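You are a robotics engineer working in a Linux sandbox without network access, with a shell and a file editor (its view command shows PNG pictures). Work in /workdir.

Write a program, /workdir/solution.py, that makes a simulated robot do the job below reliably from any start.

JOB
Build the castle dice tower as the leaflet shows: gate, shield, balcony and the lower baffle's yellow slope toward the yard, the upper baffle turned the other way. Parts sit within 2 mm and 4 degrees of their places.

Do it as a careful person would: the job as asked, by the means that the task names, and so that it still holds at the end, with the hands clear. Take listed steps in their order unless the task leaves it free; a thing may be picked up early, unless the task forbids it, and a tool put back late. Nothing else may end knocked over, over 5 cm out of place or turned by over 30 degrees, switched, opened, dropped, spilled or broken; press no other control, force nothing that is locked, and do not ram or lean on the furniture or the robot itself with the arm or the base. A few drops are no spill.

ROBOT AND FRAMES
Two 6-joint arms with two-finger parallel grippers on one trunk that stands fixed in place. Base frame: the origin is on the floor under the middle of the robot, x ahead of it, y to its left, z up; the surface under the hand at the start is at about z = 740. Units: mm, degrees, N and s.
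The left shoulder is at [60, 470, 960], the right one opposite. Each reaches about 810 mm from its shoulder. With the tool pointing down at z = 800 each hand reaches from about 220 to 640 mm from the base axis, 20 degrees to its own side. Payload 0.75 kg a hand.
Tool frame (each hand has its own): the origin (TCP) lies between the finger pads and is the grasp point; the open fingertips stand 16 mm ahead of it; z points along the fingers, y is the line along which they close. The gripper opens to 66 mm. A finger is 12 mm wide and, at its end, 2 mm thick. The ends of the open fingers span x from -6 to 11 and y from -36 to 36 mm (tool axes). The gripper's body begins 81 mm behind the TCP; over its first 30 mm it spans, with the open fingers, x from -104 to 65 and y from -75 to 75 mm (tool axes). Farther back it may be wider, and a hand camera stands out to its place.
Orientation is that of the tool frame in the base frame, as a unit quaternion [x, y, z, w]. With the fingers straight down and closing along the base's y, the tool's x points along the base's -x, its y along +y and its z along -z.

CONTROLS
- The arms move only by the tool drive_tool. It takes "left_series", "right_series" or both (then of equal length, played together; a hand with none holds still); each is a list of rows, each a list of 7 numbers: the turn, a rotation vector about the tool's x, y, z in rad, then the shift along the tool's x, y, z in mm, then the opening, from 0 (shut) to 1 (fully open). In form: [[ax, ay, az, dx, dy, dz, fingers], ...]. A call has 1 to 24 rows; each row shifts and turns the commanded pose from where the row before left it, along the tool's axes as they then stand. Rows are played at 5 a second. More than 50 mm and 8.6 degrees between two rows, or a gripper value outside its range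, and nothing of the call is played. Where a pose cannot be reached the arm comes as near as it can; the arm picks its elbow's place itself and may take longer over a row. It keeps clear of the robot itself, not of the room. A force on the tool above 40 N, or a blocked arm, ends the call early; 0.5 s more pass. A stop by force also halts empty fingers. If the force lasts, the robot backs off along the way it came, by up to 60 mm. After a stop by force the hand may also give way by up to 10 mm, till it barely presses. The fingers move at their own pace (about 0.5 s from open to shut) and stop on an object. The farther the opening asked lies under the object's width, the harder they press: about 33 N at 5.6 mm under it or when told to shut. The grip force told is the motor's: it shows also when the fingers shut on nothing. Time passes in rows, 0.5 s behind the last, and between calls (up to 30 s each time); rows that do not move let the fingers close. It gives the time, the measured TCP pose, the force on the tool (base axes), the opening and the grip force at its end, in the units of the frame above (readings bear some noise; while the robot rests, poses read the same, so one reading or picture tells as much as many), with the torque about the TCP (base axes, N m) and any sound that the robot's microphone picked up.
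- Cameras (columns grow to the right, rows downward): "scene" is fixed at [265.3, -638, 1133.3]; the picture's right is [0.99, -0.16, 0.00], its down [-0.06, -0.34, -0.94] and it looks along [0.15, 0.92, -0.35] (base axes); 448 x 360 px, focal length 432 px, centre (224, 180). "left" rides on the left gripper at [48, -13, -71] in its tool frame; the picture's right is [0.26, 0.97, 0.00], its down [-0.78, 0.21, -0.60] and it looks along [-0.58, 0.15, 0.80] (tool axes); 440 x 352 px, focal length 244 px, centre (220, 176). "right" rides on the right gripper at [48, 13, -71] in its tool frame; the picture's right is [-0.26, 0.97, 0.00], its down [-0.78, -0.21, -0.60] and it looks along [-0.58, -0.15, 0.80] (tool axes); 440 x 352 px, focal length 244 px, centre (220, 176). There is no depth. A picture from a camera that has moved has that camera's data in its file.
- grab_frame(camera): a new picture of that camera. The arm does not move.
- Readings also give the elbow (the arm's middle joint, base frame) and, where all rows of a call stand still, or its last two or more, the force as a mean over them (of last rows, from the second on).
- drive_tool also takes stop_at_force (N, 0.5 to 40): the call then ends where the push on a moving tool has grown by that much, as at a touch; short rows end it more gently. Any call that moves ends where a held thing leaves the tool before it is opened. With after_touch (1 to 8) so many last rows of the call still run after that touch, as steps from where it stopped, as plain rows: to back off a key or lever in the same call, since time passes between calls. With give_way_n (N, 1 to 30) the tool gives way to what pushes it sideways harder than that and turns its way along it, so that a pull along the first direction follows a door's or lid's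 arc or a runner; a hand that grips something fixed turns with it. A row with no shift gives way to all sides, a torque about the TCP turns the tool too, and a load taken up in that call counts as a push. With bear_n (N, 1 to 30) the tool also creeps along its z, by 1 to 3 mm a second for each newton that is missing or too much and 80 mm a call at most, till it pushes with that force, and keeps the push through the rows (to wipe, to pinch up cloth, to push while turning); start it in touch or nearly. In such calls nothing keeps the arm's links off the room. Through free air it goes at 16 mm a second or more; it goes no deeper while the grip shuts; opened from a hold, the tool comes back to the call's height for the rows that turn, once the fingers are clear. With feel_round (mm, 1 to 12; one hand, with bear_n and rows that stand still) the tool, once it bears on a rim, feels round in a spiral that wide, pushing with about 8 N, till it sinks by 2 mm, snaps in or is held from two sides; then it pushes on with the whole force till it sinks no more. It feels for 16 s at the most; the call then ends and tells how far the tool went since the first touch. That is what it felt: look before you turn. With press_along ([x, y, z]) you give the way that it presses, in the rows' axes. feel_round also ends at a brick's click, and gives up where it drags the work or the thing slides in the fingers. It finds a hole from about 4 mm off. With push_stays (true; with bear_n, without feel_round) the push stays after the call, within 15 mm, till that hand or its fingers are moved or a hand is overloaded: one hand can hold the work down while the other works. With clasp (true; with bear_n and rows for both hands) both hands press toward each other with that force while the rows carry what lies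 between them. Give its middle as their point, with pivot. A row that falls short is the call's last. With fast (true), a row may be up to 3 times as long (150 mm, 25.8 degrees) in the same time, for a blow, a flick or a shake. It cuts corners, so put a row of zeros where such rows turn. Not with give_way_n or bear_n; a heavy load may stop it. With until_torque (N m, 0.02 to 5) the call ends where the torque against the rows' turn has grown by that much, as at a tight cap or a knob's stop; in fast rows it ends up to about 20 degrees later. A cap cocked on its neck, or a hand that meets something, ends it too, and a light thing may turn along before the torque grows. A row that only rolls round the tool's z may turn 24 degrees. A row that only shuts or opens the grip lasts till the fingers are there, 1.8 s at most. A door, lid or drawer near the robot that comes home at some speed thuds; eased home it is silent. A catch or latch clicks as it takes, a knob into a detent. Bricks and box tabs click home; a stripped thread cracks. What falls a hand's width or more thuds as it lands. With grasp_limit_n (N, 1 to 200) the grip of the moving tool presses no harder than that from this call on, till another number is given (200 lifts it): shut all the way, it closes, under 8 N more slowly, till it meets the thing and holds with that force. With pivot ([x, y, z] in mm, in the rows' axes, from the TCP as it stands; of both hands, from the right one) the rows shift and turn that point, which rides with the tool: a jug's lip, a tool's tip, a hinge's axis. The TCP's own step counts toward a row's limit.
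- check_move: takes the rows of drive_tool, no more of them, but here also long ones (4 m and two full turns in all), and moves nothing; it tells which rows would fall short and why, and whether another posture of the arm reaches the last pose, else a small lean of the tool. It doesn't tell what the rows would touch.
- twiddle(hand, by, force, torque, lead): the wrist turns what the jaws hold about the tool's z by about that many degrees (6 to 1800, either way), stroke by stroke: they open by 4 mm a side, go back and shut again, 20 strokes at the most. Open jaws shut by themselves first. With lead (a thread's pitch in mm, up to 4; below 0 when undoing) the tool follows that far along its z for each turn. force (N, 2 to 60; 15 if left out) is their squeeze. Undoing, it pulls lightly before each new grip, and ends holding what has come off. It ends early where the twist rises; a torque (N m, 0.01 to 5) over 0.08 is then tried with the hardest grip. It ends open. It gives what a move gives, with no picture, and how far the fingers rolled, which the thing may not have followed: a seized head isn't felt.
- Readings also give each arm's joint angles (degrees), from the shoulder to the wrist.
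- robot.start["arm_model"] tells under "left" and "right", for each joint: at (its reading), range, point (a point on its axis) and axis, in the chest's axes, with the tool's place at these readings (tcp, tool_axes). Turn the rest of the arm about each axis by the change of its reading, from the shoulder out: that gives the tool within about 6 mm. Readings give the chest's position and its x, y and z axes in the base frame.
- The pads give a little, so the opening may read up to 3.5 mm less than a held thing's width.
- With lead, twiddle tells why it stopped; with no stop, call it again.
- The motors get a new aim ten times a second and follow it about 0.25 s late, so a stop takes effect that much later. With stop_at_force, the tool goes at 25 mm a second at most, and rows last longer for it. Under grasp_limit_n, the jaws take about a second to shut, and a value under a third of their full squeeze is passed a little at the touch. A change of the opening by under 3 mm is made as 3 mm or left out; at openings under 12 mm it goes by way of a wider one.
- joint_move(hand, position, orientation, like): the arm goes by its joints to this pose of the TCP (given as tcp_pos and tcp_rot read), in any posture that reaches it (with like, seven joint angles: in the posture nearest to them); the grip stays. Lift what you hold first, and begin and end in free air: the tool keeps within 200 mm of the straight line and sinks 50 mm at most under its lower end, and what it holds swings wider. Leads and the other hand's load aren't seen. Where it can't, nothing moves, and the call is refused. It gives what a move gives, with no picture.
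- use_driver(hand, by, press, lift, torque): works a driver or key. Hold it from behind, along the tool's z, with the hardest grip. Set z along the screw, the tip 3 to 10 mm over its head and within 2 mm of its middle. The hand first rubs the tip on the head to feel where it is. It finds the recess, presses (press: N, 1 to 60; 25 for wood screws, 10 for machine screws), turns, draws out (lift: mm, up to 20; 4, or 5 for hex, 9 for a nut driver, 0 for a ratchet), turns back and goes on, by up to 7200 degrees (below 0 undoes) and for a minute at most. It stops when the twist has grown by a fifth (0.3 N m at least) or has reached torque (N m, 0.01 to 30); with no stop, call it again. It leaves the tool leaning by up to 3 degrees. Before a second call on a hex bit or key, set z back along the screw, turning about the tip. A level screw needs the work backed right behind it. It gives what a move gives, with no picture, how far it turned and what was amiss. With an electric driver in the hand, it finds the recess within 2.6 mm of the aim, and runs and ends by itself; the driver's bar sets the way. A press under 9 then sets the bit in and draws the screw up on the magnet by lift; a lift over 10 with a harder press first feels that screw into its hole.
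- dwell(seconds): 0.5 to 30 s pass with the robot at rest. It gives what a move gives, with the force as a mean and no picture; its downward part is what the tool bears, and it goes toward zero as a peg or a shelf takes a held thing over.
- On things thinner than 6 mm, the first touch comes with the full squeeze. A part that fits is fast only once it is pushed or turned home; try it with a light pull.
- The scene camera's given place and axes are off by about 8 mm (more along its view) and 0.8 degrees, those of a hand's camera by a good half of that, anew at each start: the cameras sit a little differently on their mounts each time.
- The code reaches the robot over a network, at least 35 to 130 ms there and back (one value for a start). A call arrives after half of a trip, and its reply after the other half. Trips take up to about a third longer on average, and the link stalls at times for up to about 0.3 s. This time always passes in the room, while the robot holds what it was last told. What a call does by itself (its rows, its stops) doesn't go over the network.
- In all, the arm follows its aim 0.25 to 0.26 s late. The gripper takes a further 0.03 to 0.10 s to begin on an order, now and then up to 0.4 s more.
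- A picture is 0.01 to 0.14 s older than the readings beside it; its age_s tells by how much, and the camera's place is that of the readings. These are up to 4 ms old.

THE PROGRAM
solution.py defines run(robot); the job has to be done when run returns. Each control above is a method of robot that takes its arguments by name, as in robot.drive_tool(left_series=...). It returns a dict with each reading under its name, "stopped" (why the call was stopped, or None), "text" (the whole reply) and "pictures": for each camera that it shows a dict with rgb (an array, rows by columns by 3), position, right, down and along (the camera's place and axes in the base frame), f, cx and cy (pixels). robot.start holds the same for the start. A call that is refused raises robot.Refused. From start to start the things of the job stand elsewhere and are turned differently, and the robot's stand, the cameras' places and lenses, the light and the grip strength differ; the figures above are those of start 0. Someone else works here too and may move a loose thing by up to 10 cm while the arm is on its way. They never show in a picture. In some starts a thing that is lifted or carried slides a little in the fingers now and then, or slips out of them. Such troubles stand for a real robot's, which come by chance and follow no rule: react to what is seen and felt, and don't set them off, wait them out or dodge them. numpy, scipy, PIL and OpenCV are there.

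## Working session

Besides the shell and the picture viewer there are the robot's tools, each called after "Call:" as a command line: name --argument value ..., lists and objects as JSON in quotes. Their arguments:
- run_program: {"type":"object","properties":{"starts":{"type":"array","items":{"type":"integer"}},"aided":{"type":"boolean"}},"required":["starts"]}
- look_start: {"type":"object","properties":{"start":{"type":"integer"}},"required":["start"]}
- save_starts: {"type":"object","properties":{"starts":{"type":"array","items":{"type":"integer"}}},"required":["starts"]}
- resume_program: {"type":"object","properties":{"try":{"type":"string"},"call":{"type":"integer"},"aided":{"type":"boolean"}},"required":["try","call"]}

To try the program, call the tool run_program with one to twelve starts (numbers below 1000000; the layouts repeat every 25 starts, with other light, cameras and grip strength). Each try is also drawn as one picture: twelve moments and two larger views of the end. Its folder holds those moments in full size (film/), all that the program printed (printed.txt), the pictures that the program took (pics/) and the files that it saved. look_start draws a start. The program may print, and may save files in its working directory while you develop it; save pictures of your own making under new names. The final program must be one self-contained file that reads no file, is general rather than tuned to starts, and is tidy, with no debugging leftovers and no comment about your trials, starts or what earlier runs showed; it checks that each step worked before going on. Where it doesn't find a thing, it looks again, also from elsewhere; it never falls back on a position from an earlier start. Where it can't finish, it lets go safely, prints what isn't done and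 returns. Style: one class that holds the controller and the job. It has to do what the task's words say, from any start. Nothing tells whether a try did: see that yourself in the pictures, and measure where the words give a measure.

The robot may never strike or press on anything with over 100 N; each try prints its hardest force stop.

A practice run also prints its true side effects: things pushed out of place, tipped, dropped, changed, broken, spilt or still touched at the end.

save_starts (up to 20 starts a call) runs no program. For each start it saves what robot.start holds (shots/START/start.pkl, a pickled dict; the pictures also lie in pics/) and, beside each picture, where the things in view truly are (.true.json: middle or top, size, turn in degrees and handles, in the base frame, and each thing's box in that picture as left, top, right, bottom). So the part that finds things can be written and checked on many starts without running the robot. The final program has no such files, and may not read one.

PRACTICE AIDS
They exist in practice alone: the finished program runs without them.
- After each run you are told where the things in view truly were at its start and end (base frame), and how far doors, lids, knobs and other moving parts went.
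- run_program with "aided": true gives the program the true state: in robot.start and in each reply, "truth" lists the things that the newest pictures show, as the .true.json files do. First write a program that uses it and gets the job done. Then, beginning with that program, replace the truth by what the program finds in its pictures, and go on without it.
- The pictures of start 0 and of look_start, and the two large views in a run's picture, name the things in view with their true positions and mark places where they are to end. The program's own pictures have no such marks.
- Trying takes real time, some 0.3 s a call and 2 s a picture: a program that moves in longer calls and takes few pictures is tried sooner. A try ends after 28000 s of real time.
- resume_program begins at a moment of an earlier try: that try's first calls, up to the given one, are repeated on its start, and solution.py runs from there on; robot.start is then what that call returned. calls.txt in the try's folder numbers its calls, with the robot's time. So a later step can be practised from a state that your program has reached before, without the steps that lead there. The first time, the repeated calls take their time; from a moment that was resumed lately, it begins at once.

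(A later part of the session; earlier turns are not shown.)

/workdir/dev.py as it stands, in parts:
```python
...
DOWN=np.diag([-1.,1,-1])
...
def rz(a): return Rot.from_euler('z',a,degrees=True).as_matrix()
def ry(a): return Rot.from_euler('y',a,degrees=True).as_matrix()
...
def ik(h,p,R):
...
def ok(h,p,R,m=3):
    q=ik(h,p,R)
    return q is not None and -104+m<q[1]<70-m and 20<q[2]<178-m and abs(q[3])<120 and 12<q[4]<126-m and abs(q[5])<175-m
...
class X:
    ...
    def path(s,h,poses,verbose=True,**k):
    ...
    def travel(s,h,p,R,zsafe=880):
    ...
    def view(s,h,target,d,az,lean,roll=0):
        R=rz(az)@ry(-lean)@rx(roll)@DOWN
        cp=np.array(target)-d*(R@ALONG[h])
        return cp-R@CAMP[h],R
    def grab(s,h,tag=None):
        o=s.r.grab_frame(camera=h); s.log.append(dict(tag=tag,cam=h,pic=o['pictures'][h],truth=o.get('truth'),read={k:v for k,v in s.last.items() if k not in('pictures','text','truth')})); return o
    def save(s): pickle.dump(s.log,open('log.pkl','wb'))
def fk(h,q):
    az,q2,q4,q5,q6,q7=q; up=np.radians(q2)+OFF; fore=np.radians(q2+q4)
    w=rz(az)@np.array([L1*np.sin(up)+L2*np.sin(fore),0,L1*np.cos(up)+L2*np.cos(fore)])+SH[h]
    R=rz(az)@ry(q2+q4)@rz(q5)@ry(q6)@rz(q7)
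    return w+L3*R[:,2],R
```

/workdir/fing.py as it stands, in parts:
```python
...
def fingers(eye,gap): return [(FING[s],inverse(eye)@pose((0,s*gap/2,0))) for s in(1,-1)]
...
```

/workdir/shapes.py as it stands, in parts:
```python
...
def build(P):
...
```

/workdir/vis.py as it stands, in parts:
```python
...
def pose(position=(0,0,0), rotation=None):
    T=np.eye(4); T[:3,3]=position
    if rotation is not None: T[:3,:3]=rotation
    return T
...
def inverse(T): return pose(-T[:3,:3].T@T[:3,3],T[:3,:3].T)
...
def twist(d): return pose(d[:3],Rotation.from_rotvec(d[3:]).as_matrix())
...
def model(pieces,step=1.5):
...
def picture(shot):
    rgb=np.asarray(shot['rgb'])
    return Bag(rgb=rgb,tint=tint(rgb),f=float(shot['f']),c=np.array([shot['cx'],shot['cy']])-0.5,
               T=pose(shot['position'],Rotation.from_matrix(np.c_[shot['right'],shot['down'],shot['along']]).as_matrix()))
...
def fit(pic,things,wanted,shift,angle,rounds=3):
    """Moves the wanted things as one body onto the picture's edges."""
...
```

Call:
run_program --starts '[0]'

```text
start 0: the program ran to its end; ended at 84 s after 118 calls; force stops 0; side effects: none; picture: runs/006_start0/film.png
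truly, at the start (base frame, mm): castle courtyard middle [342.0, 100.0, 754.0], turned 135.0 degrees; beige ramp middle [249.0, 256.0, 755.0], turned 52.0 degrees; gate storey middle [396.0, 261.0, 762.0], turned 37.0 degrees; baffle floor middle [483.0, 280.0, 750.0], turned 2.0 degrees; shield storey middle [535.0, -51.0, 756.0], turned 153.0 degrees; baffle floor middle [574.0, 348.0, 750.0], turned 16.0 degrees; balcony storey middle [377.0, -77.0, 756.0], turned -26.0 degrees; battlements middle [560.0, 172.0, 755.0], turned 74.0 degrees; red roofed turret middle [537.0, 104.0, 758.0], turned -86.0 degrees; leaflet middle [737.0, 79.0, 873.0], turned -91.0 degrees
truly, at the end (base frame, mm): castle courtyard middle [342.0, 100.0, 754.0], turned 135.0 degrees; beige ramp middle [249.0, 256.0, 755.0], turned 52.0 degrees; gate storey middle [396.0, 261.0, 762.0], turned 37.0 degrees; baffle floor middle [483.0, 280.0, 750.0], turned 2.0 degrees; shield storey middle [535.0, -51.0, 756.0], turned 153.0 degrees; baffle floor middle [574.0, 348.0, 750.0], turned 16.0 degrees; balcony storey middle [377.0, -77.0, 756.0], turned -26.0 degrees; battlements middle [560.0, 172.0, 755.0], turned 74.0 degrees; red roofed turret middle [537.0, 104.0, 758.0], turned -86.0 degrees; leaflet middle [737.0, 79.0, 873.0], turned -91.0 degrees
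right cmd [ 300. -450. 1000.] err [ 1.2  2.1 -2.8] [0.92 0.69 0.11] None 4.2 [10.8, 1.6, 3.3]
```

```bash
cd /workdir; export OMP_NUM_THREADS=1 OPENBLAS_NUM_THREADS=1; python3 -c "import matplotlib; print(matplotlib.__version__)"; cat > t9.py <<'E'
import pickle,dev
from shapes import *
from fing import *
np.set_printoptions(linewidth=200,suppress=True)
rec=pickle.load(open('runs/006_start0/rec.pkl','rb')); L=pickle.load(open('runs/006_start0/log.pkl','rb'))
P,W,C=pickle.load(open('tmp/ba.pkl','rb')); M={k:model(v) for k,v in build(P).items()}
def FK(q): p,R=dev.fk('left',q); return pose(p,R)
E0=pose([3,0,0])@pickle.load(open('tmp/eye0.pkl','rb'))['left']; E=E0@twist(np.r_[-0.71,-1.69,0.95,np.radians([-.34,.15,.16])])
off=np.array([0.11,-0.76,1.25,-1.41,-2.11,0.96]); tv={}
for l in L[1:]:
    q=rec[l['tag']][1]; pic=picture(l['pic']); Cw=FK(q+off)@E
    things=[(M[n],inverse(Cw)@T) for n,T in W[:4]]+fingers(E0,66)
    f=fit(pic,things,[0,2,3],1.5,0.5,3); T=W[0][1]@inverse(f.things[0][1])@inverse(E)
    tv[l['tag']]=(dev.ik('left',T[:3,3],T[:3,:3])-q-off,T[:3,3]-FK(q+off)[:3,3],f.quality)
for i,(c,q,F,Tq,ja) in enumerate(rec):
    if i<50 and i%2: continue
    print(i,(c-rec[0][0]).round(2),(q-c).round(2),*( [tv[i][0].round(2),tv[i][1].round(1),round(tv[i][2],2)] if i in tv else []),F)
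E
python3 t9.py
```

```text
0 [0. 0. 0. 0. 0. 0.] [ 0.11 -0.64 -0.35  0.42  0.23 -0.43] [1.8, -1.3, 4.5]
2 [ 0.5 -0.5  0.5  0.5  0.5  0.5] [-0.09 -0.06 -0.55  0.08  0.07 -0.23] [-0.14 -0.11  0.16 -0.27 -0.36  0.08] [-1.1 -1.6  0.3] 0.71 [-0.5, -0.5, 1.1]
4 [ 1. -1.  1.  1.  1.  1.] [-0.17  0.4  -0.54  0.22 -0.29 -0.22] [-0.15 -0.08  0.08 -0.21 -0.14 -0.02] [-1.3 -1.2  0.3] 0.68 [2.5, -5.1, -0.3]
6 [ 1.5 -1.5  1.5  1.5  1.5  1.5] [-0.15  0.9  -0.27  0.25 -0.48 -0.38] [-0.2   0.21 -0.49 -0.05  0.55 -0.17] [-0.8 -1.7  0.5] 0.67 [4.6, -5.5, -3.0]
8 [ 2. -2.  2.  2.  2.  2.] [-0.06  1.41 -0.47  0.02 -0.11 -0.07] [-0.36  0.33 -0.74  0.19  0.81 -0.43] [-1.  -2.4  0.6] 0.65 [7.8, -10.4, -5.4]
10 [ 1.5 -1.5  1.5  1.5  1.5  1.5] [ 0.03  0.88  0.06  0.57  0.32 -0.46] [-0.34  0.31 -0.68  0.06  0.72 -0.41] [-1.2 -2.5  0.5] 0.66 [-1.8, 3.0, -2.2]
12 [ 1. -1.  1.  1.  1.  1.] [ 0.21  0.39  0.15  0.35  0.14 -0.02] [-0.21  0.17 -0.39 -0.12  0.27 -0.1 ] [-0.8 -2.2  0.3] 0.69 [1.3, 0.2, -0.4]
14 [ 0.5 -0.5  0.5  0.5  0.5  0.5] [ 0.25  0.   -0.16  0.38  0.74  0.05] [-0.18  0.01 -0.14 -0.14  0.05 -0.07] [-1.  -1.7  0.6] 0.69 [-6.3, 8.4, 1.8]
16 [0. 0. 0. 0. 0. 0.] [ 0.11 -0.46  0.04  0.5   0.63  0.12] [-0.11 -0.02 -0.01 -0.4  -0.16  0.07] [-1.1 -1.8  0.3] 0.7 [-6.5, 9.4, 3.6]
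18 [-0.5  0.5 -0.5 -0.5 -0.5 -0.5] [ 0.13 -0.63  0.3   0.53 -0.06 -0.19] [-0.12  0.1  -0.22 -0.34 -0.03  0.11] [-0.7 -2.2  0.2] 0.71 [-6.8, 10.1, 1.6]
20 [-1.  1. -1. -1. -1. -1.] [ 0.15 -0.39 -0.05  0.73  0.32 -0.25] [-0.11  0.01 -0.08 -0.43 -0.19  0.11] [-0.9 -2.2  0.4] 0.7 [-5.2, 7.6, 3.4]
22 [-1.5  1.5 -1.5 -1.5 -1.5 -1.5] [ 0.04 -0.33 -0.05  0.85  0.62 -0.26] [-0.15  0.04 -0.11 -0.34 -0.09  0.07] [-1.1 -2.1  0.2] 0.7 [-7.4, 10.7, 2.8]
24 [-2.  2. -2. -2. -2. -2.] [ 0.15 -0.41 -0.03  0.35  0.54 -0.15] [-0.13  0.01 -0.04 -0.36 -0.2   0.17] [-1.1 -2.   0.2] 0.69 [-8.1, 9.7, 3.7]
26 [-1.5  1.5 -1.5 -1.5 -1.5 -1.5] [-0.1   0.05 -0.28  0.13 -0.09 -0.32] [-0.12  0.07 -0.11 -0.34 -0.1   0.12] [-0.9 -1.9  0. ] 0.7 [2.4, -5.7, 1.2]
28 [-1.  1. -1. -1. -1. -1.] [-0.06  0.56 -0.4   0.26 -0.02 -0.42] [-0.13  0.03 -0.09 -0.43 -0.09  0.19] [-1.2 -2.1  0.2] 0.7 [-0.8, 0.3, -1.7]
30 [-0.5  0.5 -0.5 -0.5 -0.5 -0.5] [-0.1   1.08 -0.54  0.2  -0.11 -0.23] [-0.15  0.04 -0.14 -0.29 -0.    0.07] [-1.1 -1.9  0.3] 0.7 [6.6, -8.0, -3.5]
32 [0. 0. 0. 0. 0. 0.] [-0.07  1.61 -0.43  0.07 -0.37 -0.3 ] [-0.2   0.05 -0.21 -0.17  0.14 -0.07] [-1.2 -1.9  0.5] 0.71 [7.2, -10.6, -5.4]
34 [ 0.5 -0.5  0.5  0.5  0.5  0.5] [-0.2   1.8  -0.49  0.34 -0.15 -0.5 ] [-0.18  0.03 -0.12 -0.17 -0.06 -0.01] [-0.9 -1.9  0.3] 0.7 [8.4, -10.9, -6.4]
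36 [ 1. -1.  1.  1.  1.  1.] [-0.06  1.73 -0.42  0.09 -0.35 -0.5 ] [-0.2   0.13 -0.3  -0.1   0.38 -0.12] [-1.2 -1.4  0.2] 0.7 [8.6, -11.5, -6.3]
38 [ 1.5 -1.5  1.5  1.5  1.5  1.5] [-0.09  1.76 -0.48  0.18  0.02 -0.51] [-0.33  0.22 -0.54  0.18  0.61 -0.37] [-1.1 -2.   0.6] 0.66 [6.6, -8.4, -7.1]
40 [ 2. -2.  2.  2.  2.  2.] [-0.2   1.64 -0.26  0.21 -0.56 -0.44] [-0.31  0.23 -0.55  0.15  0.6  -0.33] [-0.9 -2.   0.5] 0.66 [8.8, -10.8, -7.1]
42 [ 1.5 -1.5  1.5  1.5  1.5  1.5] [0.2  1.16 0.22 0.35 0.31 0.16] [-0.37  0.27 -0.64  0.18  0.66 -0.5 ] [-1.  -2.4  0.6] 0.66 [0.0, 1.4, -3.8]
44 [ 1. -1.  1.  1.  1.  1.] [ 0.17  0.71  0.18  0.51  0.35 -0.04] [-0.19  0.02 -0.14 -0.14  0.05 -0.1 ] [-1.  -1.8  0.4] 0.69 [-2.2, 3.7, -2.1]
46 [ 0.5 -0.5  0.5  0.5  0.5  0.5] [ 0.2   0.05  0.05  0.47  0.39 -0.19] [-0.17  0.12 -0.32 -0.31  0.17 -0.11] [-1.  -2.3  0.4] 0.68 [-5.4, 7.3, 0.2]
48 [0. 0. 0. 0. 0. 0.] [ 0.12 -0.38  0.04  0.61  0.63 -0.04] [-0.14  0.02 -0.07 -0.37 -0.13  0.17] [-1.1 -2.   0.2] 0.7 [-6.9, 9.2, 3.1]
50 [0. 0. 0. 0. 0. 0.] [ 0.12 -0.42  0.08  0.5   0.55  0.01] [-5.6, 8.1, 2.2]
51 [0. 0. 0. 0. 0. 0.] [ 0.12 -0.42  0.08  0.5   0.55  0.01] [-6.2, 7.7, 3.3]
52 [ 1.1  -0.92 -2.75 -4.83  3.13  8.26] [-0.14  0.57  0.45  0.64 -0.43 -0.3 ] [-0.02 -0.   -0.06 -0.55 -0.11  0.39] [-0.8 -1.7  0.4] 0.73 [-4.8, 5.2, -3.2]
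53 [ 0.85  0.92  0.26  4.35  3.16 -9.95] [ 0.16 -0.54 -0.41 -0.24 -0.38  0.25] [-0.36  0.46 -0.83  0.25  0.89 -0.55] [-0.8 -2.2  0. ] 0.67 [1.1, -2.1, 4.1]
54 [ 2.86 -1.87  1.38 -3.24  3.63  0.83] [-0.18  1.88 -0.61  0.62  0.13 -0.3 ] [-0.19  0.04 -0.24 -0.17  0.19 -0.15] [-1.  -1.9  0.7] 0.69 [6.3, -9.1, -6.3]
55 [-1.6  -0.31 -2.83 -3.76  1.71  2.94] [ 0.4   0.3   0.15  0.4   0.66 -0.16] [-0.16 -0.09  0.04 -0.32 -0.4   0.13] [-0.9 -2.4  0.7] 0.71 [-4.4, 6.4, -0.3]
56 [ 0.92 -0.47  2.98  4.81  1.86  3.01] [-0.08  0.37 -0.62  0.03  0.01 -0.12] [-0.21  0.19 -0.32  0.01  0.34 -0.24] [-0.9 -1.3 -0.1] 0.63 [3.6, -5.0, -1.2]
57 [ 1.51 -0.44 -2.19  2.21  0.25 -3.8 ] [-0.06  0.37  0.31  0.29  0.37  0.23] [-0.19 -0.03 -0.09 -0.09 -0.11 -0.11] [-0.7 -1.9  0.7] 0.68 [-4.9, 5.5, -0.1]
58 [-0.11  1.56  2.6  -1.42  0.72 -3.56] [ 0.19 -0.61 -0.64  0.52  0.06 -0.2 ] [-0.22  0.09 -0.07 -0.33 -0.07 -0.04] [-1.8 -2.1 -0.4] 0.69 [0.4, -0.7, 4.0]
59 [ 0.75 -0.65 -0.65  3.9  -2.73  2.46] [-0.12  1.65  0.49  0.2   0.34 -0.4 ] [-0.34  0.09 -0.21  0.32  0.02 -0.64] [-0.7 -2.1  0.2] 0.7 [1.3, -0.6, -6.8]
60 [-3.33  1.33  1.72 -2.61  3.76 -8.83] [ 0.18 -0.35 -0.52  0.65 -0.17 -0.14] [-0.24  0.16 -0.25 -0.33  0.15 -0.13] [-1.9 -2.2 -0.1] 0.68 [-1.2, 2.2, 2.5]
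61 [-1.31 -1.4  -0.3   2.96 -2.69 -8.96] [-0.13  1.87  0.07  0.33  0.64 -0.23] [-0.1  -0.11 -0.05 -0.36 -0.2   0.22] [-0.6 -2.1  1.2] 0.68 [0.9, -2.4, -6.5]
62 [-0.76 -1.21 -2.46  0.8  -2.01  3.44] [-0.23  1.68  0.05  0.74  0.1  -0.8 ] [ 0.   -0.13  0.06 -0.57 -0.22  0.55] [-0.8 -1.5  0.9] 0.71 [-1.2, 1.1, -7.9]
63 [-2.4   1.77 -0.81 -3.95  1.29  8.54] [ 0.2  -0.5  -0.63  0.57 -0.27 -0.53] [-0.22 -0.07  0.12 -0.28 -0.34  0.15] [-1.7 -2.   0.1] 0.68 [0.5, -0.6, 3.6]
64 [-0.48  1.82 -0.   -0.75  1.2   9.9 ] [-0.19 -0.35 -0.73  0.22  0.01 -0.59] [-0.12  0.04 -0.02 -0.29 -0.17  0.11] [-1.  -1.6 -0.2] 0.71 [-0.9, 0.1, 3.8]
65 [ 3.59 -0.16  1.55 -0.03  0.29  5.72] [-0.22  1.72 -0.45  0.21  0.14  0.06] [-0.14 -0.1   0.17 -0.19 -0.38  0.04] [-0.9 -1.5  0.1] 0.65 [10.8, -11.9, -5.6]
66 [-0.68  0.94  1.27  4.32 -3.85  4.58] [ 0.12  0.62 -0.13  0.37  0.51 -0.5 ] [-0.2   0.04 -0.11 -0.15 -0.11 -0.05] [-1.  -2.1  0.2] 0.74 [2.0, -1.9, -0.7]
67 [ 3.42  1.87 -2.91  3.64  4.81  9.14] [-0.15 -0.23  0.2   0.28 -0.15 -0.2 ] [-0.31  0.36 -0.77  0.1   0.83 -0.37] [-0.8 -2.2  0.5] 0.65 [-8.2, 9.5, 1.6]
68 [-2.81  1.89  2.34  3.22 -0.2  -5.35] [ 0.26 -0.4  -0.47  0.56  0.39  0.09] [-0.36  0.17 -0.24 -0.1  -0.05 -0.38] [-1.7 -2.9 -0.4] 0.66 [1.9, -3.3, 4.0]
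69 [ 2.42  1.69 -1.4   0.39 -0.57  8.62] [-0.23 -0.13  0.63  0.72 -0.12 -0.72] [-0.29  0.08 -0.26  0.2   0.14 -0.46] [-0.8 -1.9  0.4] 0.68 [-5.5, 7.1, 1.1]
70 [-3.68  0.93  0.69 -4.72  2.19 -9.68] [ 0.22  0.57 -0.5   0.75 -0.19  0.13] [-0.3  -0.16  0.34 -0.38 -0.74  0.  ] [-2.2 -2.5 -0.1] 0.69 [4.7, -6.2, -1.8]
71 [ 2.06  0.05  2.57 -4.34  3.41 -8.67] [-0.08  1.47 -0.64  0.36 -0.01 -0.25] [-0.14  0.04  0.01 -0.36 -0.25  0.19] [-1.1 -1.9 -0.3] 0.72 [7.0, -8.3, -5.5]Traceback (most recent call last):
  File "<string>", line 1, in <module>
    import matplotlib; print(matplotlib.__version__)
    ^^^^^^^^^^^^^^^^^
ModuleNotFoundError: No module named 'matplotlib'
```

```bash
cd /workdir; cat > solution.py <<'E'
import sys; sys.path.insert(0,'/workdir')
from dev import *
def run(robot):
    x=X(robot); h='left'
    x.travel('right',np.array([300,-450,1000.]),DOWN)
    cmd=list(x.pose(h)); rec=[]; op=[1]
    def play(qs):
        rows=[]
        for q in qs:
            p,R=fk(h,q)
            rows.append([float(v) for v in [*Rot.from_matrix(cmd[1].T@R).as_rotvec(),*(cmd[1].T@(p-cmd[0])),op[0]]]); cmd[:]=p,R
        for i in range(0,len(rows),24): x.last=robot.drive_tool(left_series=rows[i:i+24])
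    def go(q,n=1,tag=None):
        q0=ik(h,*cmd); play([q0+(q-q0)*i/n for i in range(1,n+1)])
        rec.append((tag,q.copy(),ik(h,*x.pose(h)),x.pose(h)[0],x.last['left_joint angles']))
    q=ik(h,np.array([352,112,835.]),rz(-20)@DOWN)
    go(q,20)
    for j,pre,st in((0,0.5,0.04),(1,2.5,0.05),(2,1.2,0.05),(3,1,0.1),(4,1,0.1),(5,1,0.1)):
        e=np.eye(6)[j]
        for sg in(1,-1):
            q=q+sg*pre*e; go(q,2,(j,sg))
            for k in range(12):
                q=q+sg*st*e; go(q,1,(j,sg))
    pickle.dump(rec,open('rec.pkl','wb'))
    off=np.array([0.11,-0.76,1.25,-1.41,-2.11,0.96]); lo=np.array([-.15,-.45,-.5,.15,-.3,-.4]); hi=np.array([.15,1.75,.2,.6,.5,0.05])
    def goto(p,R,n=None,fine=2):
        qt=ik(h,np.array(p,float),R)-off
        for k in range(1+fine):
            qm=ik(h,*x.pose(h)); q0=ik(h,*cmd)
            c=np.where(np.abs(qt-qm)<0.1,q0,qt-np.where(qt>qm,lo,hi))
            go(c,int(max(2,np.abs(c-q0).max()/3.5)))
        print('goto',np.round(p),(fk(h,ik(h,*x.pose(h))+off)[0]-p).round(1),x.last['stopped'],x.last['left_finger_gap'])
    def grip(o):
        op[0]=o; x.last=robot.drive_tool(left_series=[[0,0,0,0,0,0,o]]*2); print('gap',x.last['left_finger_gap'],x.last['left_grip_force'])
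    for name,c,yaw,z,o in(('gate',(396,261.5),36.5-90,783,1),('crown',(560.1,172.4),73.6-90,760,1),('turret',(537.4,103.7),-40,762,0.6)):
        R=rz(yaw)@DOWN; c=np.array(c)-3*R[:2,0]
        grip(o); goto([*c,840],R); x.grab(h,name); goto([*c,z+30],R); goto([*c,z],R); x.grab(h,name); grip(0); x.grab(h,name)
        goto([*c,850],R,fine=0); x.grab(h,name)
        S=np.array([380,40,930.]); Rs=rz(-60)@ry(-70)@DOWN
        goto(S,Rs,fine=0)
        tgt=S+Rs[:,2]*(20 if name=='turret' else 30)
        for az,lean,d in((95,35,135),(125,45,135)):
            p,Rv=x.view('right',tgt,d,az,lean); print(ok('right',p,Rv)); x.travel('right',p,Rv); x.grab('right',name)
        x.travel('right',np.array([330,-300,950.]),rz(60)@DOWN)
        goto([*c,850],R); goto([*c,z+1],R); grip(o); goto([*c,850],R,fine=0)
    x.save()
E
```

```text
(no output)
```

Call:
run_program --starts '[0]' --aided true

```text
start 0: the program crashed; ended at 249 s after 225 calls; force stops 0; side effects: none; picture: runs/007_start0/film.png
truly, at the start (base frame, mm): castle courtyard middle [342.0, 100.0, 754.0], turned 135.0 degrees; beige ramp middle [249.0, 256.0, 755.0], turned 52.0 degrees; gate storey middle [396.0, 261.0, 762.0], turned 37.0 degrees; baffle floor middle [483.0, 280.0, 750.0], turned 2.0 degrees; shield storey middle [535.0, -51.0, 756.0], turned 153.0 degrees; baffle floor middle [574.0, 348.0, 750.0], turned 16.0 degrees; balcony storey middle [377.0, -77.0, 756.0], turned -26.0 degrees; battlements middle [560.0, 172.0, 755.0], turned 74.0 degrees; red roofed turret middle [537.0, 104.0, 758.0], turned -86.0 degrees; leaflet middle [737.0, 79.0, 873.0], turned -91.0 degrees
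truly, at the end (base frame, mm): castle courtyard middle [342.0, 100.0, 754.0], turned 135.0 degrees; beige ramp middle [249.0, 256.0, 755.0], turned 52.0 degrees; gate storey middle [394.0, 262.0, 762.0], turned 37.0 degrees; baffle floor middle [483.0, 280.0, 750.0], turned 2.0 degrees; shield storey middle [535.0, -51.0, 756.0], turned 153.0 degrees; baffle floor middle [574.0, 348.0, 750.0], turned 16.0 degrees; balcony storey middle [377.0, -77.0, 756.0], turned -26.0 degrees; battlements middle [562.0, 172.0, 755.0], turned 74.0 degrees; red roofed turret middle [537.0, 104.0, 758.0], turned -86.0 degrees; leaflet middle [737.0, 79.0, 873.0], turned -91.0 degrees
right cmd [ 300. -450. 1000.] err [ 1.2  1.8 -2.5] [0.69 0.69 0.23] None 4.2 [10.8, 1.6, 3.3]
gap 66.0 0.0
goto [398. 259. 840.] [-0.7 -0.4  0.7] None 66.0
goto [398. 259. 813.] [-0.6 -0.3  0.4] None 66.0
goto [398. 259. 783.] [ 0.5 -1.1  1. ] None 66.0
gap 52.9 33.2
goto [398. 259. 850.] [-0.5  0.5  0.9] None 52.9
goto [380.  40. 930.] [0.7 1.5 2.3] None 52.9
True
right cmd [390.5 -30.8 933.2] err [ 1.7 -5.9  4.1] [-0.64 -0.75 -0.3 ] None 168.6 [-9.9, -10.7, -0.5]
True
right cmd [415.1 -27.7 925. ] err [-0.1  4.3 -0.8] [ 0.06 -0.23  0.  ] None 170.5 [-17.5, -11.4, -0.6]
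right cmd [ 330. -300.  950.] err [ 1.7  2.3 -7.1] [0.34 1.25 0.41] None 173.4 [9.5, 6.6, 0.2]
goto [398. 259. 850.] [ 1.5 -1.5  0.9] None 52.9
goto [398. 259. 784.] [-1.4  0.1 -0.1] None 52.9
gap 65.8 0.0
goto [398. 259. 850.] [-0.4 -1.   1. ] None 65.8
gap 65.8 0.1
goto [563. 172. 840.] [-0.5  0.7 -0.6] None 65.8
goto [563. 172. 790.] [-0.8 -0.1 -2.9] None 65.8
goto [563. 172. 760.] [-1.  -0.3  0.2] None 65.8
gap 56.8 33.2
goto [563. 172. 850.] [-1.4 -1.8 -5.9] None 56.8
goto [380.  40. 930.] [1.9 1.6 0.1] None 56.8
True
right cmd [390.5 -30.8 933.2] err [ 1.3 -5.8  7.8] [-0.55 -0.93 -0.53] None 222.9 [-9.7, -10.6, 0.3]
True
right cmd [415.1 -27.7 925. ] err [-0.7  3.6 -0.5] [ 0.35 -0.38 -0.12] None 224.6 [-15.8, -12.1, -0.5]
right cmd [ 330. -300.  950.] err [ 3.1  3.4 -6.4] [0.02 1.34 0.93] None 227.6 [10.4, 8.0, 0.6]
goto [563. 172. 850.] [-1.6 -0.1 -4.2] None 56.8
goto [563. 172. 761.] [ 1.  -1.4 -0.5] None 56.8
gap 66.0 0.0
goto [563. 172. 850.] [-1.2 -0.5 -5.2] None 66.0
gap 40.0 0.0
Traceback (most recent call last):
  File "solution.py", line 37, in run
    grip(o); goto([*c,840],R); x.grab(h,name); goto([*c,z+30],R); goto([*c,z],R); x.grab(h,name); grip(0); x.grab(h,name)
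             ~~~~^^^^^^^^^^^^
  File "solution.py", line 27, in goto
    qt=ik(h,np.array(p,float),R)-off
       ~~~~~~~~~~~~~~~~~~~~~~~~~^~~~
TypeError: unsupported operand type(s) for -: 'NoneType' and 'float'
```

```bash
cd /workdir; ls; wc -l *.py; cat vis.py
```

```text
__pycache__
ba.py
crop.py
dev.py
fing.py
pics
runs
shapes.py
sheet.py
shots
show.py
solution.py
start0
t1.py
t2.py
t3.py
t4.py
t5.py
t6.py
t7.py
t8.py
t9.py
tmp
vis.py
   58 ba.py
   13 crop.py
   70 dev.py
   35 fing.py
   57 shapes.py
   14 sheet.py
    8 show.py
   46 solution.py
   10 t1.py
   35 t2.py
   12 t3.py
   13 t4.py
   19 t5.py
   37 t6.py
    9 t7.py
   28 t8.py
   17 t9.py
  214 vis.py
  695 total
from types import SimpleNamespace as Bag
import cv2
import numpy as np
from scipy.spatial import ConvexHull
from scipy.spatial.transform import Rotation

TABLE, STONE, WOOD, YELLOW, BEIGE, RED, BLUE, GRASS, DARK, TRIM, FINGER = range(11)
PAINT = np.array([[85,135,110],[125,125,122],[105,65,40],[200,160,45],[215,195,150],[170,40,38],[35,70,150],[60,115,65],[45,45,48],[150,148,130],[25,25,25]],float)

def pose(position=(0,0,0), rotation=None):
    T=np.eye(4); T[:3,3]=position
    if rotation is not None: T[:3,:3]=rotation
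    return T
def turn(axis,deg): return Rotation.from_euler(axis,deg,degrees=True).as_matrix()
def inverse(T): return pose(-T[:3,:3].T@T[:3,3],T[:3,:3].T)
def apply(T,p): return np.asarray(p)@T[:3,:3].T+T[:3,3]
def twist(d): return pose(d[:3],Rotation.from_rotvec(d[3:]).as_matrix())
def untwist(T): return np.r_[T[:3,3],Rotation.from_matrix(T[:3,:3]).as_rotvec()]
def tint(rgb):
    l=np.log(np.asarray(rgb,np.float32)+6)
    return np.stack([l.mean(-1),(l[...,1]-l[...,0]),(l[...,2]-0.5*(l[...,0]+l[...,1]))],-1)
TINT=tint(PAINT)

def block(x0,x1,y0,y1,z0,z1,paint=STONE):
    return np.array([(x,y,z) for x in(x0,x1) for y in(y0,y1) for z in(z0,z1)],float),paint
def frame(a,b,profile,paint=STONE,sides=(0,1,2,3)):
    """Mitred ring; profile lists (outward offset from the a x b half sizes, height)."""
    c=[(-1,-1),(1,-1),(1,1),(-1,1),(-1,-1)]
    return [(np.array([(sx*(a+o),sy*(b+o),z) for sx,sy in c[k:k+2] for o,z in profile],float),paint) for k in sides]
def lathe(x,y,profile,paint=STONE,n=20):
    t=np.arange(n)*2*np.pi/n
    return np.array([(x+r*np.cos(a),y+r*np.sin(a),z) for r,z in profile for a in t]),paint
def plate(outline,y0,y1,paint):
    return np.array([(x,y,z) for x,z in outline for y in(y0,y1)],float),paint

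def inside(m,p):
    s=np.einsum('pkj,nj->npk',m.planes[:,:,:3],p)+m.planes[:,:,3]
    hit=(s<0).all(2)
    return np.where(hit.any(1),m.paint[len(m.paint)-1-hit[:,::-1].argmax(1)],-1)

def model(pieces,step=1.5):
    m=Bag(points=[p for p,_ in pieces],paint=np.array([c for _,c in pieces]))
    planes,edges=[],[];base=0
    for pts,_ in pieces:
        hull=ConvexHull(pts); eq=hull.equations
        planes.append(eq[np.unique(eq.round(4)+0.0,axis=0,return_index=True)[1]])
        for f,ns in enumerate(hull.neighbors):
            for k,g in enumerate(ns):
                if g>f and eq[f,:3]@eq[g,:3]<0.9999:
                    i,j=np.delete(hull.simplices[f],k)
                    edges.append((base+i,base+j,eq[f,:3],eq[g,:3]))
        base+=len(pts)
    K=max(map(len,planes))
    m.planes=np.array([np.vstack([q]+[q[:1]]*(K-len(q))) for q in planes]); m.count=[len(q) for q in planes]
    V=m.vertices=np.vstack(m.points)
    rows=[]
    for e,(i,j,n1,n2) in enumerate(edges):
        n=max(1,int(round(np.linalg.norm(V[i]-V[j])/step)))
        rows+=[(e,i,j,(k+.5)/n,*n1,*n2) for k in range(n)]
    rows=np.array(rows); e,i,j=rows[:,:3].astype(int).T; t=rows[:,3:4]; n1,n2=rows[:,4:7],rows[:,7:]
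    p=V[i]*(1-t)+V[j]*t; d=V[j]-V[i]; d/=np.linalg.norm(d,axis=1,keepdims=True)
    side=np.cross(d,n1); ang=np.arange(12)*np.pi/6+0.13
    ring=np.array([inside(m,p+0.05*(np.cos(a)*n1+np.sin(a)*side)) for a in ang]).T
    filled=(ring>=0).sum(1); mixed=np.where(ring>=0,ring,99).min(1)!=ring.max(1)
    smooth=(n1*n2).sum(1)>0.93
    keep=(filled<12)&((filled!=6)|mixed|smooth)
    key=np.unique(np.round(p[keep]/0.05).astype(int),axis=0,return_index=True)[1]
    k=np.flatnonzero(keep)[np.sort(key)]
    m.p,m.d,m.edge,m.n1,m.n2,m.smooth=p[k],d[k],e[k],n1[k],n2[k],smooth[k]
    m.i,m.j,m.t=i[k],j[k],t[k]
    m.centre=(V.min(0)+V.max(0))/2
    return m

def cast(pic,things,uv):
    """For pixels uv: inverse depth, thing, paint and surface normal (camera axes) of what is seen. things: (model, pose in camera)."""
    rays=np.c_[(uv-pic.c)/pic.f,np.ones(len(uv))].T.astype(np.float32)
    near=np.zeros(len(uv),np.float32); who=np.full(len(uv),-1); paint=np.full(len(uv),TABLE); normal=np.zeros((len(uv),3))
    for k,(m,T) in enumerate(things):
        N=m.planes[:,:,:3]@T[:3,:3].T; S=m.planes[:,:,3]-N@T[:3,3]
        S=np.where(np.abs(S)<1e-6,1e-6,S)
        A=(-N/S[:,:,None]).astype(np.float32)
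        for q,pts in enumerate(m.points):
            c=apply(T,pts); front=S[q,:m.count[q]]>0
            if c[:,2].max()<1 or not front.any(): continue
            if c[:,2].min()>1:
                xy=c[:,:2]/c[:,2:]; lo,hi=xy.min(0),xy.max(0)
                sel=np.flatnonzero((rays[0]>lo[0])&(rays[0]<hi[0])&(rays[1]>lo[1])&(rays[1]<hi[1]))
                if not len(sel): continue
            else: sel=np.arange(len(uv))
            U=A[q,:m.count[q]]@rays[:,sel]
            entry=U[front].min(0); hit=(entry>U[~front].max(0,initial=0))&(entry>near[sel])
            s=sel[hit]; near[s]=entry[hit]; who[s]=k; paint[s]=m.paint[q]
            normal[s]=N[q,:m.count[q]][front][U[front][:,hit].argmin(0)]
    return near,who,paint,normal

def picture(shot):
    rgb=np.asarray(shot['rgb'])
    return Bag(rgb=rgb,tint=tint(rgb),f=float(shot['f']),c=np.array([shot['cx'],shot['cy']])-0.5,
               T=pose(shot['position'],Rotation.from_matrix(np.c_[shot['right'],shot['down'],shot['along']]).as_matrix()))
def project(pic,p): return p[...,:2]/p[...,2:]*pic.f+pic.c

def outline(pic,things,wanted):
    """Visible edge points of the wanted things."""
    H,W=pic.rgb.shape[:2]; parts=[]
    for k in wanted:
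        m,T=things[k]; c=apply(T,m.p); d=m.d@T[:3,:3].T
        f1=((m.n1@T[:3,:3].T)*c).sum(1)<0; f2=((m.n2@T[:3,:3].T)*c).sum(1)<0
        keep=np.where(m.smooth,f1!=f2,f1|f2)&(c[:,2]>15)
        idx=np.flatnonzero(keep); parts.append((np.full(len(idx),k),idx,c[idx],d[idx],m.edge[idx]+10000*k))
    k,idx,c,d,edge=(np.concatenate(x) for x in zip(*parts))
    uv=project(pic,c); t=project(pic,c+0.1*d)-uv; length=np.linalg.norm(t,axis=1)+1e-9
    n=np.c_[-t[:,1],t[:,0]]/length[:,None]
    keep=(uv[:,0]>3)&(uv[:,0]<W-4)&(uv[:,1]>3)&(uv[:,1]<H-4)
    k,idx,c,uv,n,edge,length=(x[keep] for x in(k,idx,c,uv,n,edge,length))
    offs=np.array([-0.05,0.05,-1.0,1.0,-3,3])
    near,who,paint,normal=(x.reshape(len(offs),len(uv),*x.shape[1:]) for x in cast(pic,things,np.concatenate([uv+o*n for o in offs])))
    seen=(np.maximum(near[0],near[1])<1/(c[:,2]-0.6))&~(paint[2:]==FINGER).any(0)
    if getattr(pic,'mask',None) is not None: seen&=~pic.mask[uv[:,1].astype(int),uv[:,0].astype(int)]
    step=np.abs(1/np.maximum(near[2],1e-4)-1/np.maximum(near[3],1e-4))
    crease=np.linalg.norm(normal[2]-normal[3],axis=1)
    seen&=(paint[2]!=paint[3])|(crease>0.3)|(step>2.5)
    e=Bag(k=k,idx=idx,c=c,uv=uv,n=n,edge=edge,a=paint[2],b=paint[3],w=np.minimum(length*15,3.0),crease=crease,step=step,na=normal[2],nb=normal[3],wa=who[2],wb=who[3])
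    return Bag(**{key:v[seen] for key,v in vars(e).items()})

def profiles(pic,e,reach):
    t=np.arange(-reach-0.5,reach+0.51,0.5,dtype=np.float32)
    q=(e.uv[:,None]+t[None,:,None]*e.n[:,None]).astype(np.float32)
    v=cv2.remap(pic.tint,q[...,0],q[...,1],cv2.INTER_LINEAR,borderMode=cv2.BORDER_REPLICATE)
    g=v[:,2:]-v[:,:-2]
    acc=g.copy(); cnt=np.ones(len(g))
    for s in (1,2):
        same=(e.edge[s:]==e.edge[:-s])&(np.abs(e.idx[s:]-e.idx[:-s])<=s)&(e.a[s:]==e.a[:-s])&(e.b[s:]==e.b[:-s])
        acc[s:]+=g[:-s]*same[:,None,None]; acc[:-s]+=g[s:]*same[:,None,None]; cnt[s:]+=same; cnt[:-s]+=same
    return t[1:-1],acc/cnt[:,None,None]

def evidence(pic,e,reach):
    t,g=profiles(pic,e,reach)
    hue=TINT[e.b,1:]-TINT[e.a,1:]; size=np.linalg.norm(hue,axis=1); coloured=size>0.25
    along=np.einsum('ntc,nc->nt',g[...,1:],hue)/np.maximum(size,0.25)[:,None]**2
    plain=np.abs(g[...,0])
    s=np.where(coloured[:,None],np.maximum(along,0)*3.0,plain*6)
    top=np.maximum(cv2.dilate(s.astype(np.float32),np.ones((1,5),np.uint8)),1e-6)
    score=(s/top)**2*top/(top+0.5)*np.where(coloured,1.5,1)[:,None]
    return t,score,s

def jacobian(pic,c,n,pivot):
    """Change of the edge points along n for a shift and a turn about pivot (camera axes)."""
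    g=np.c_[n,-(n*c[:,:2]).sum(1)/c[:,2]]*(pic.f/c[:,2:])
    return np.c_[g,np.cross(c-pivot,g)]

def lookup(t,table,r):
    x=np.clip((r-t[0])*2,0,len(t)-1.001); i=x.astype(int); x=x-i; rows=np.arange(len(table))
    return table[rows,i]*(1-x)+table[rows,i+1]*x

def search(t,score,J,w,cov,rng):
    """Best change of pose under a Gaussian prior, by annealed sampling on the evidence tables."""
    L=np.linalg.cholesky(cov); B=J@L
    val,vec=np.linalg.eigh((B.T*w)@B/w.sum()); val=np.sqrt(np.maximum(val,1e-9))
    best=np.zeros((1,len(cov))); sel=rng.permutation(len(J))[:350]; ws=w[sel]/w[sel].sum()
    for blur,spread,n,keep in((1.6,99,1500,40),(1.0,1.5,1200,24),(0.6,0.7,800,12),(0.3,0.35,500,1)):
        table=cv2.GaussianBlur(score[sel].astype(np.float32),(0,1),blur*2); table[:,[0,-1]]=table.mean(1,keepdims=True)
        z=best[rng.integers(len(best),size=n)]+(rng.standard_normal((n,len(cov)))*np.minimum(1,spread/val))@vec.T
        z=np.vstack([best,z])
        s=lookup(t,table,z@B[sel].T)@ws-0.004*(z*z).sum(1)
        best=z[np.argsort(-s)[:keep]]
    return L@best[0]

def peaks(t,score,s,r,width):
    near=score*np.exp(-0.5*((t[None]-r[:,None])/width)**2)
    near[:,1:-1]*=(s[:,1:-1]>=s[:,2:])&(s[:,1:-1]>=s[:,:-2]); near[:,[0,-1]]=0
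    i=np.clip(near.argmax(1),1,len(t)-2); rows=np.arange(len(s))
    a,b,c=s[rows,i-1],s[rows,i],s[rows,i+1]
    return t[i]+0.25*np.clip((a-c)/np.minimum(a-2*b+c,-1e-6),-1,1),near[rows,i]

def moved(T,d,pivot):
    R=Rotation.from_rotvec(d[3:]).as_matrix()
    return pose(pivot+d[:3]-R@pivot,R)@T

def fit(pic,things,wanted,shift,angle,rounds=3):
    """Moves the wanted things as one body onto the picture's edges."""
    things=list(things); rng=np.random.default_rng(0)
    pivot=np.mean([apply(things[k][1],things[k][0].centre) for k in wanted],0)
    cov=np.diag([shift**2]*3+[np.radians(angle)**2]*3); total=np.eye(4)
    for r in range(rounds):
        e=outline(pic,things,wanted)
        if len(e.k)<20: return None
        J=jacobian(pic,e.c,e.n,pivot)
        wide=cov if r==0 else cov*0.25**r
        reach=int(np.clip(2.5*np.sqrt(np.einsum('ni,ij,nj->n',J,wide,J).max()),4,40))
        t,score,s=evidence(pic,e,reach)
        d=search(t,score,J,e.w,wide,rng) if r<rounds-1 else np.zeros(6)
        for width in(1.2,0.9,0.7):
            at,q=peaks(t,score,s,J@d,width); w=q*e.w
            A=(J.T*w)@J/2.0+np.linalg.inv(cov); d=np.linalg.solve(A,J.T@(w*at)/2.0)
        for k in wanted: things[k]=(things[k][0],moved(things[k][1],d,pivot))
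        total=moved(total,d,pivot); pivot=pivot+d[:3]
    return Bag(things=things,move=total,quality=w.sum()/e.w.sum(),e=e,at=at-J@d,w=w,info=A,size=e.w.sum())

def draw(pic,things,wanted,scale=4,pad=12,flip=True,gamma=0.75,e=None):
    e=e or outline(pic,things,wanted)
    im=(255*(pic.rgb[:,:,::-1]/255.)**gamma).astype(np.uint8)
    im=cv2.resize(im,None,fx=scale,fy=scale,interpolation=cv2.INTER_CUBIC)
    for u in (e.uv+0.5)*scale-0.5: cv2.circle(im,(int(round(u[0]*4)),int(round(u[1]*4))),4,(255,0,255),-1,cv2.LINE_AA,2)
    if pad is not None and len(e.uv):
        lo=np.maximum((e.uv.min(0)-pad)*scale,0).astype(int); hi=((e.uv.max(0)+pad)*scale).astype(int)
        im=im[lo[1]:hi[1],lo[0]:hi[0]]
    return cv2.rotate(im,cv2.ROTATE_180) if flip else im
def tile(ims,cols,w,h):
    out=[]
    for im in ims:
        s=min(w/im.shape[1],h/im.shape[0]); im=cv2.resize(im,(int(im.shape[1]*s),int(im.shape[0]*s)),interpolation=cv2.INTER_AREA)
        out.append(cv2.copyMakeBorder(im,0,h-im.shape[0],0,w-im.shape[1],cv2.BORDER_CONSTANT))
    while len(out)%cols: out.append(np.zeros_like(out[0]))
    return np.vstack([np.hstack(out[i:i+cols]) for i in range(0,len(out),cols)])
```

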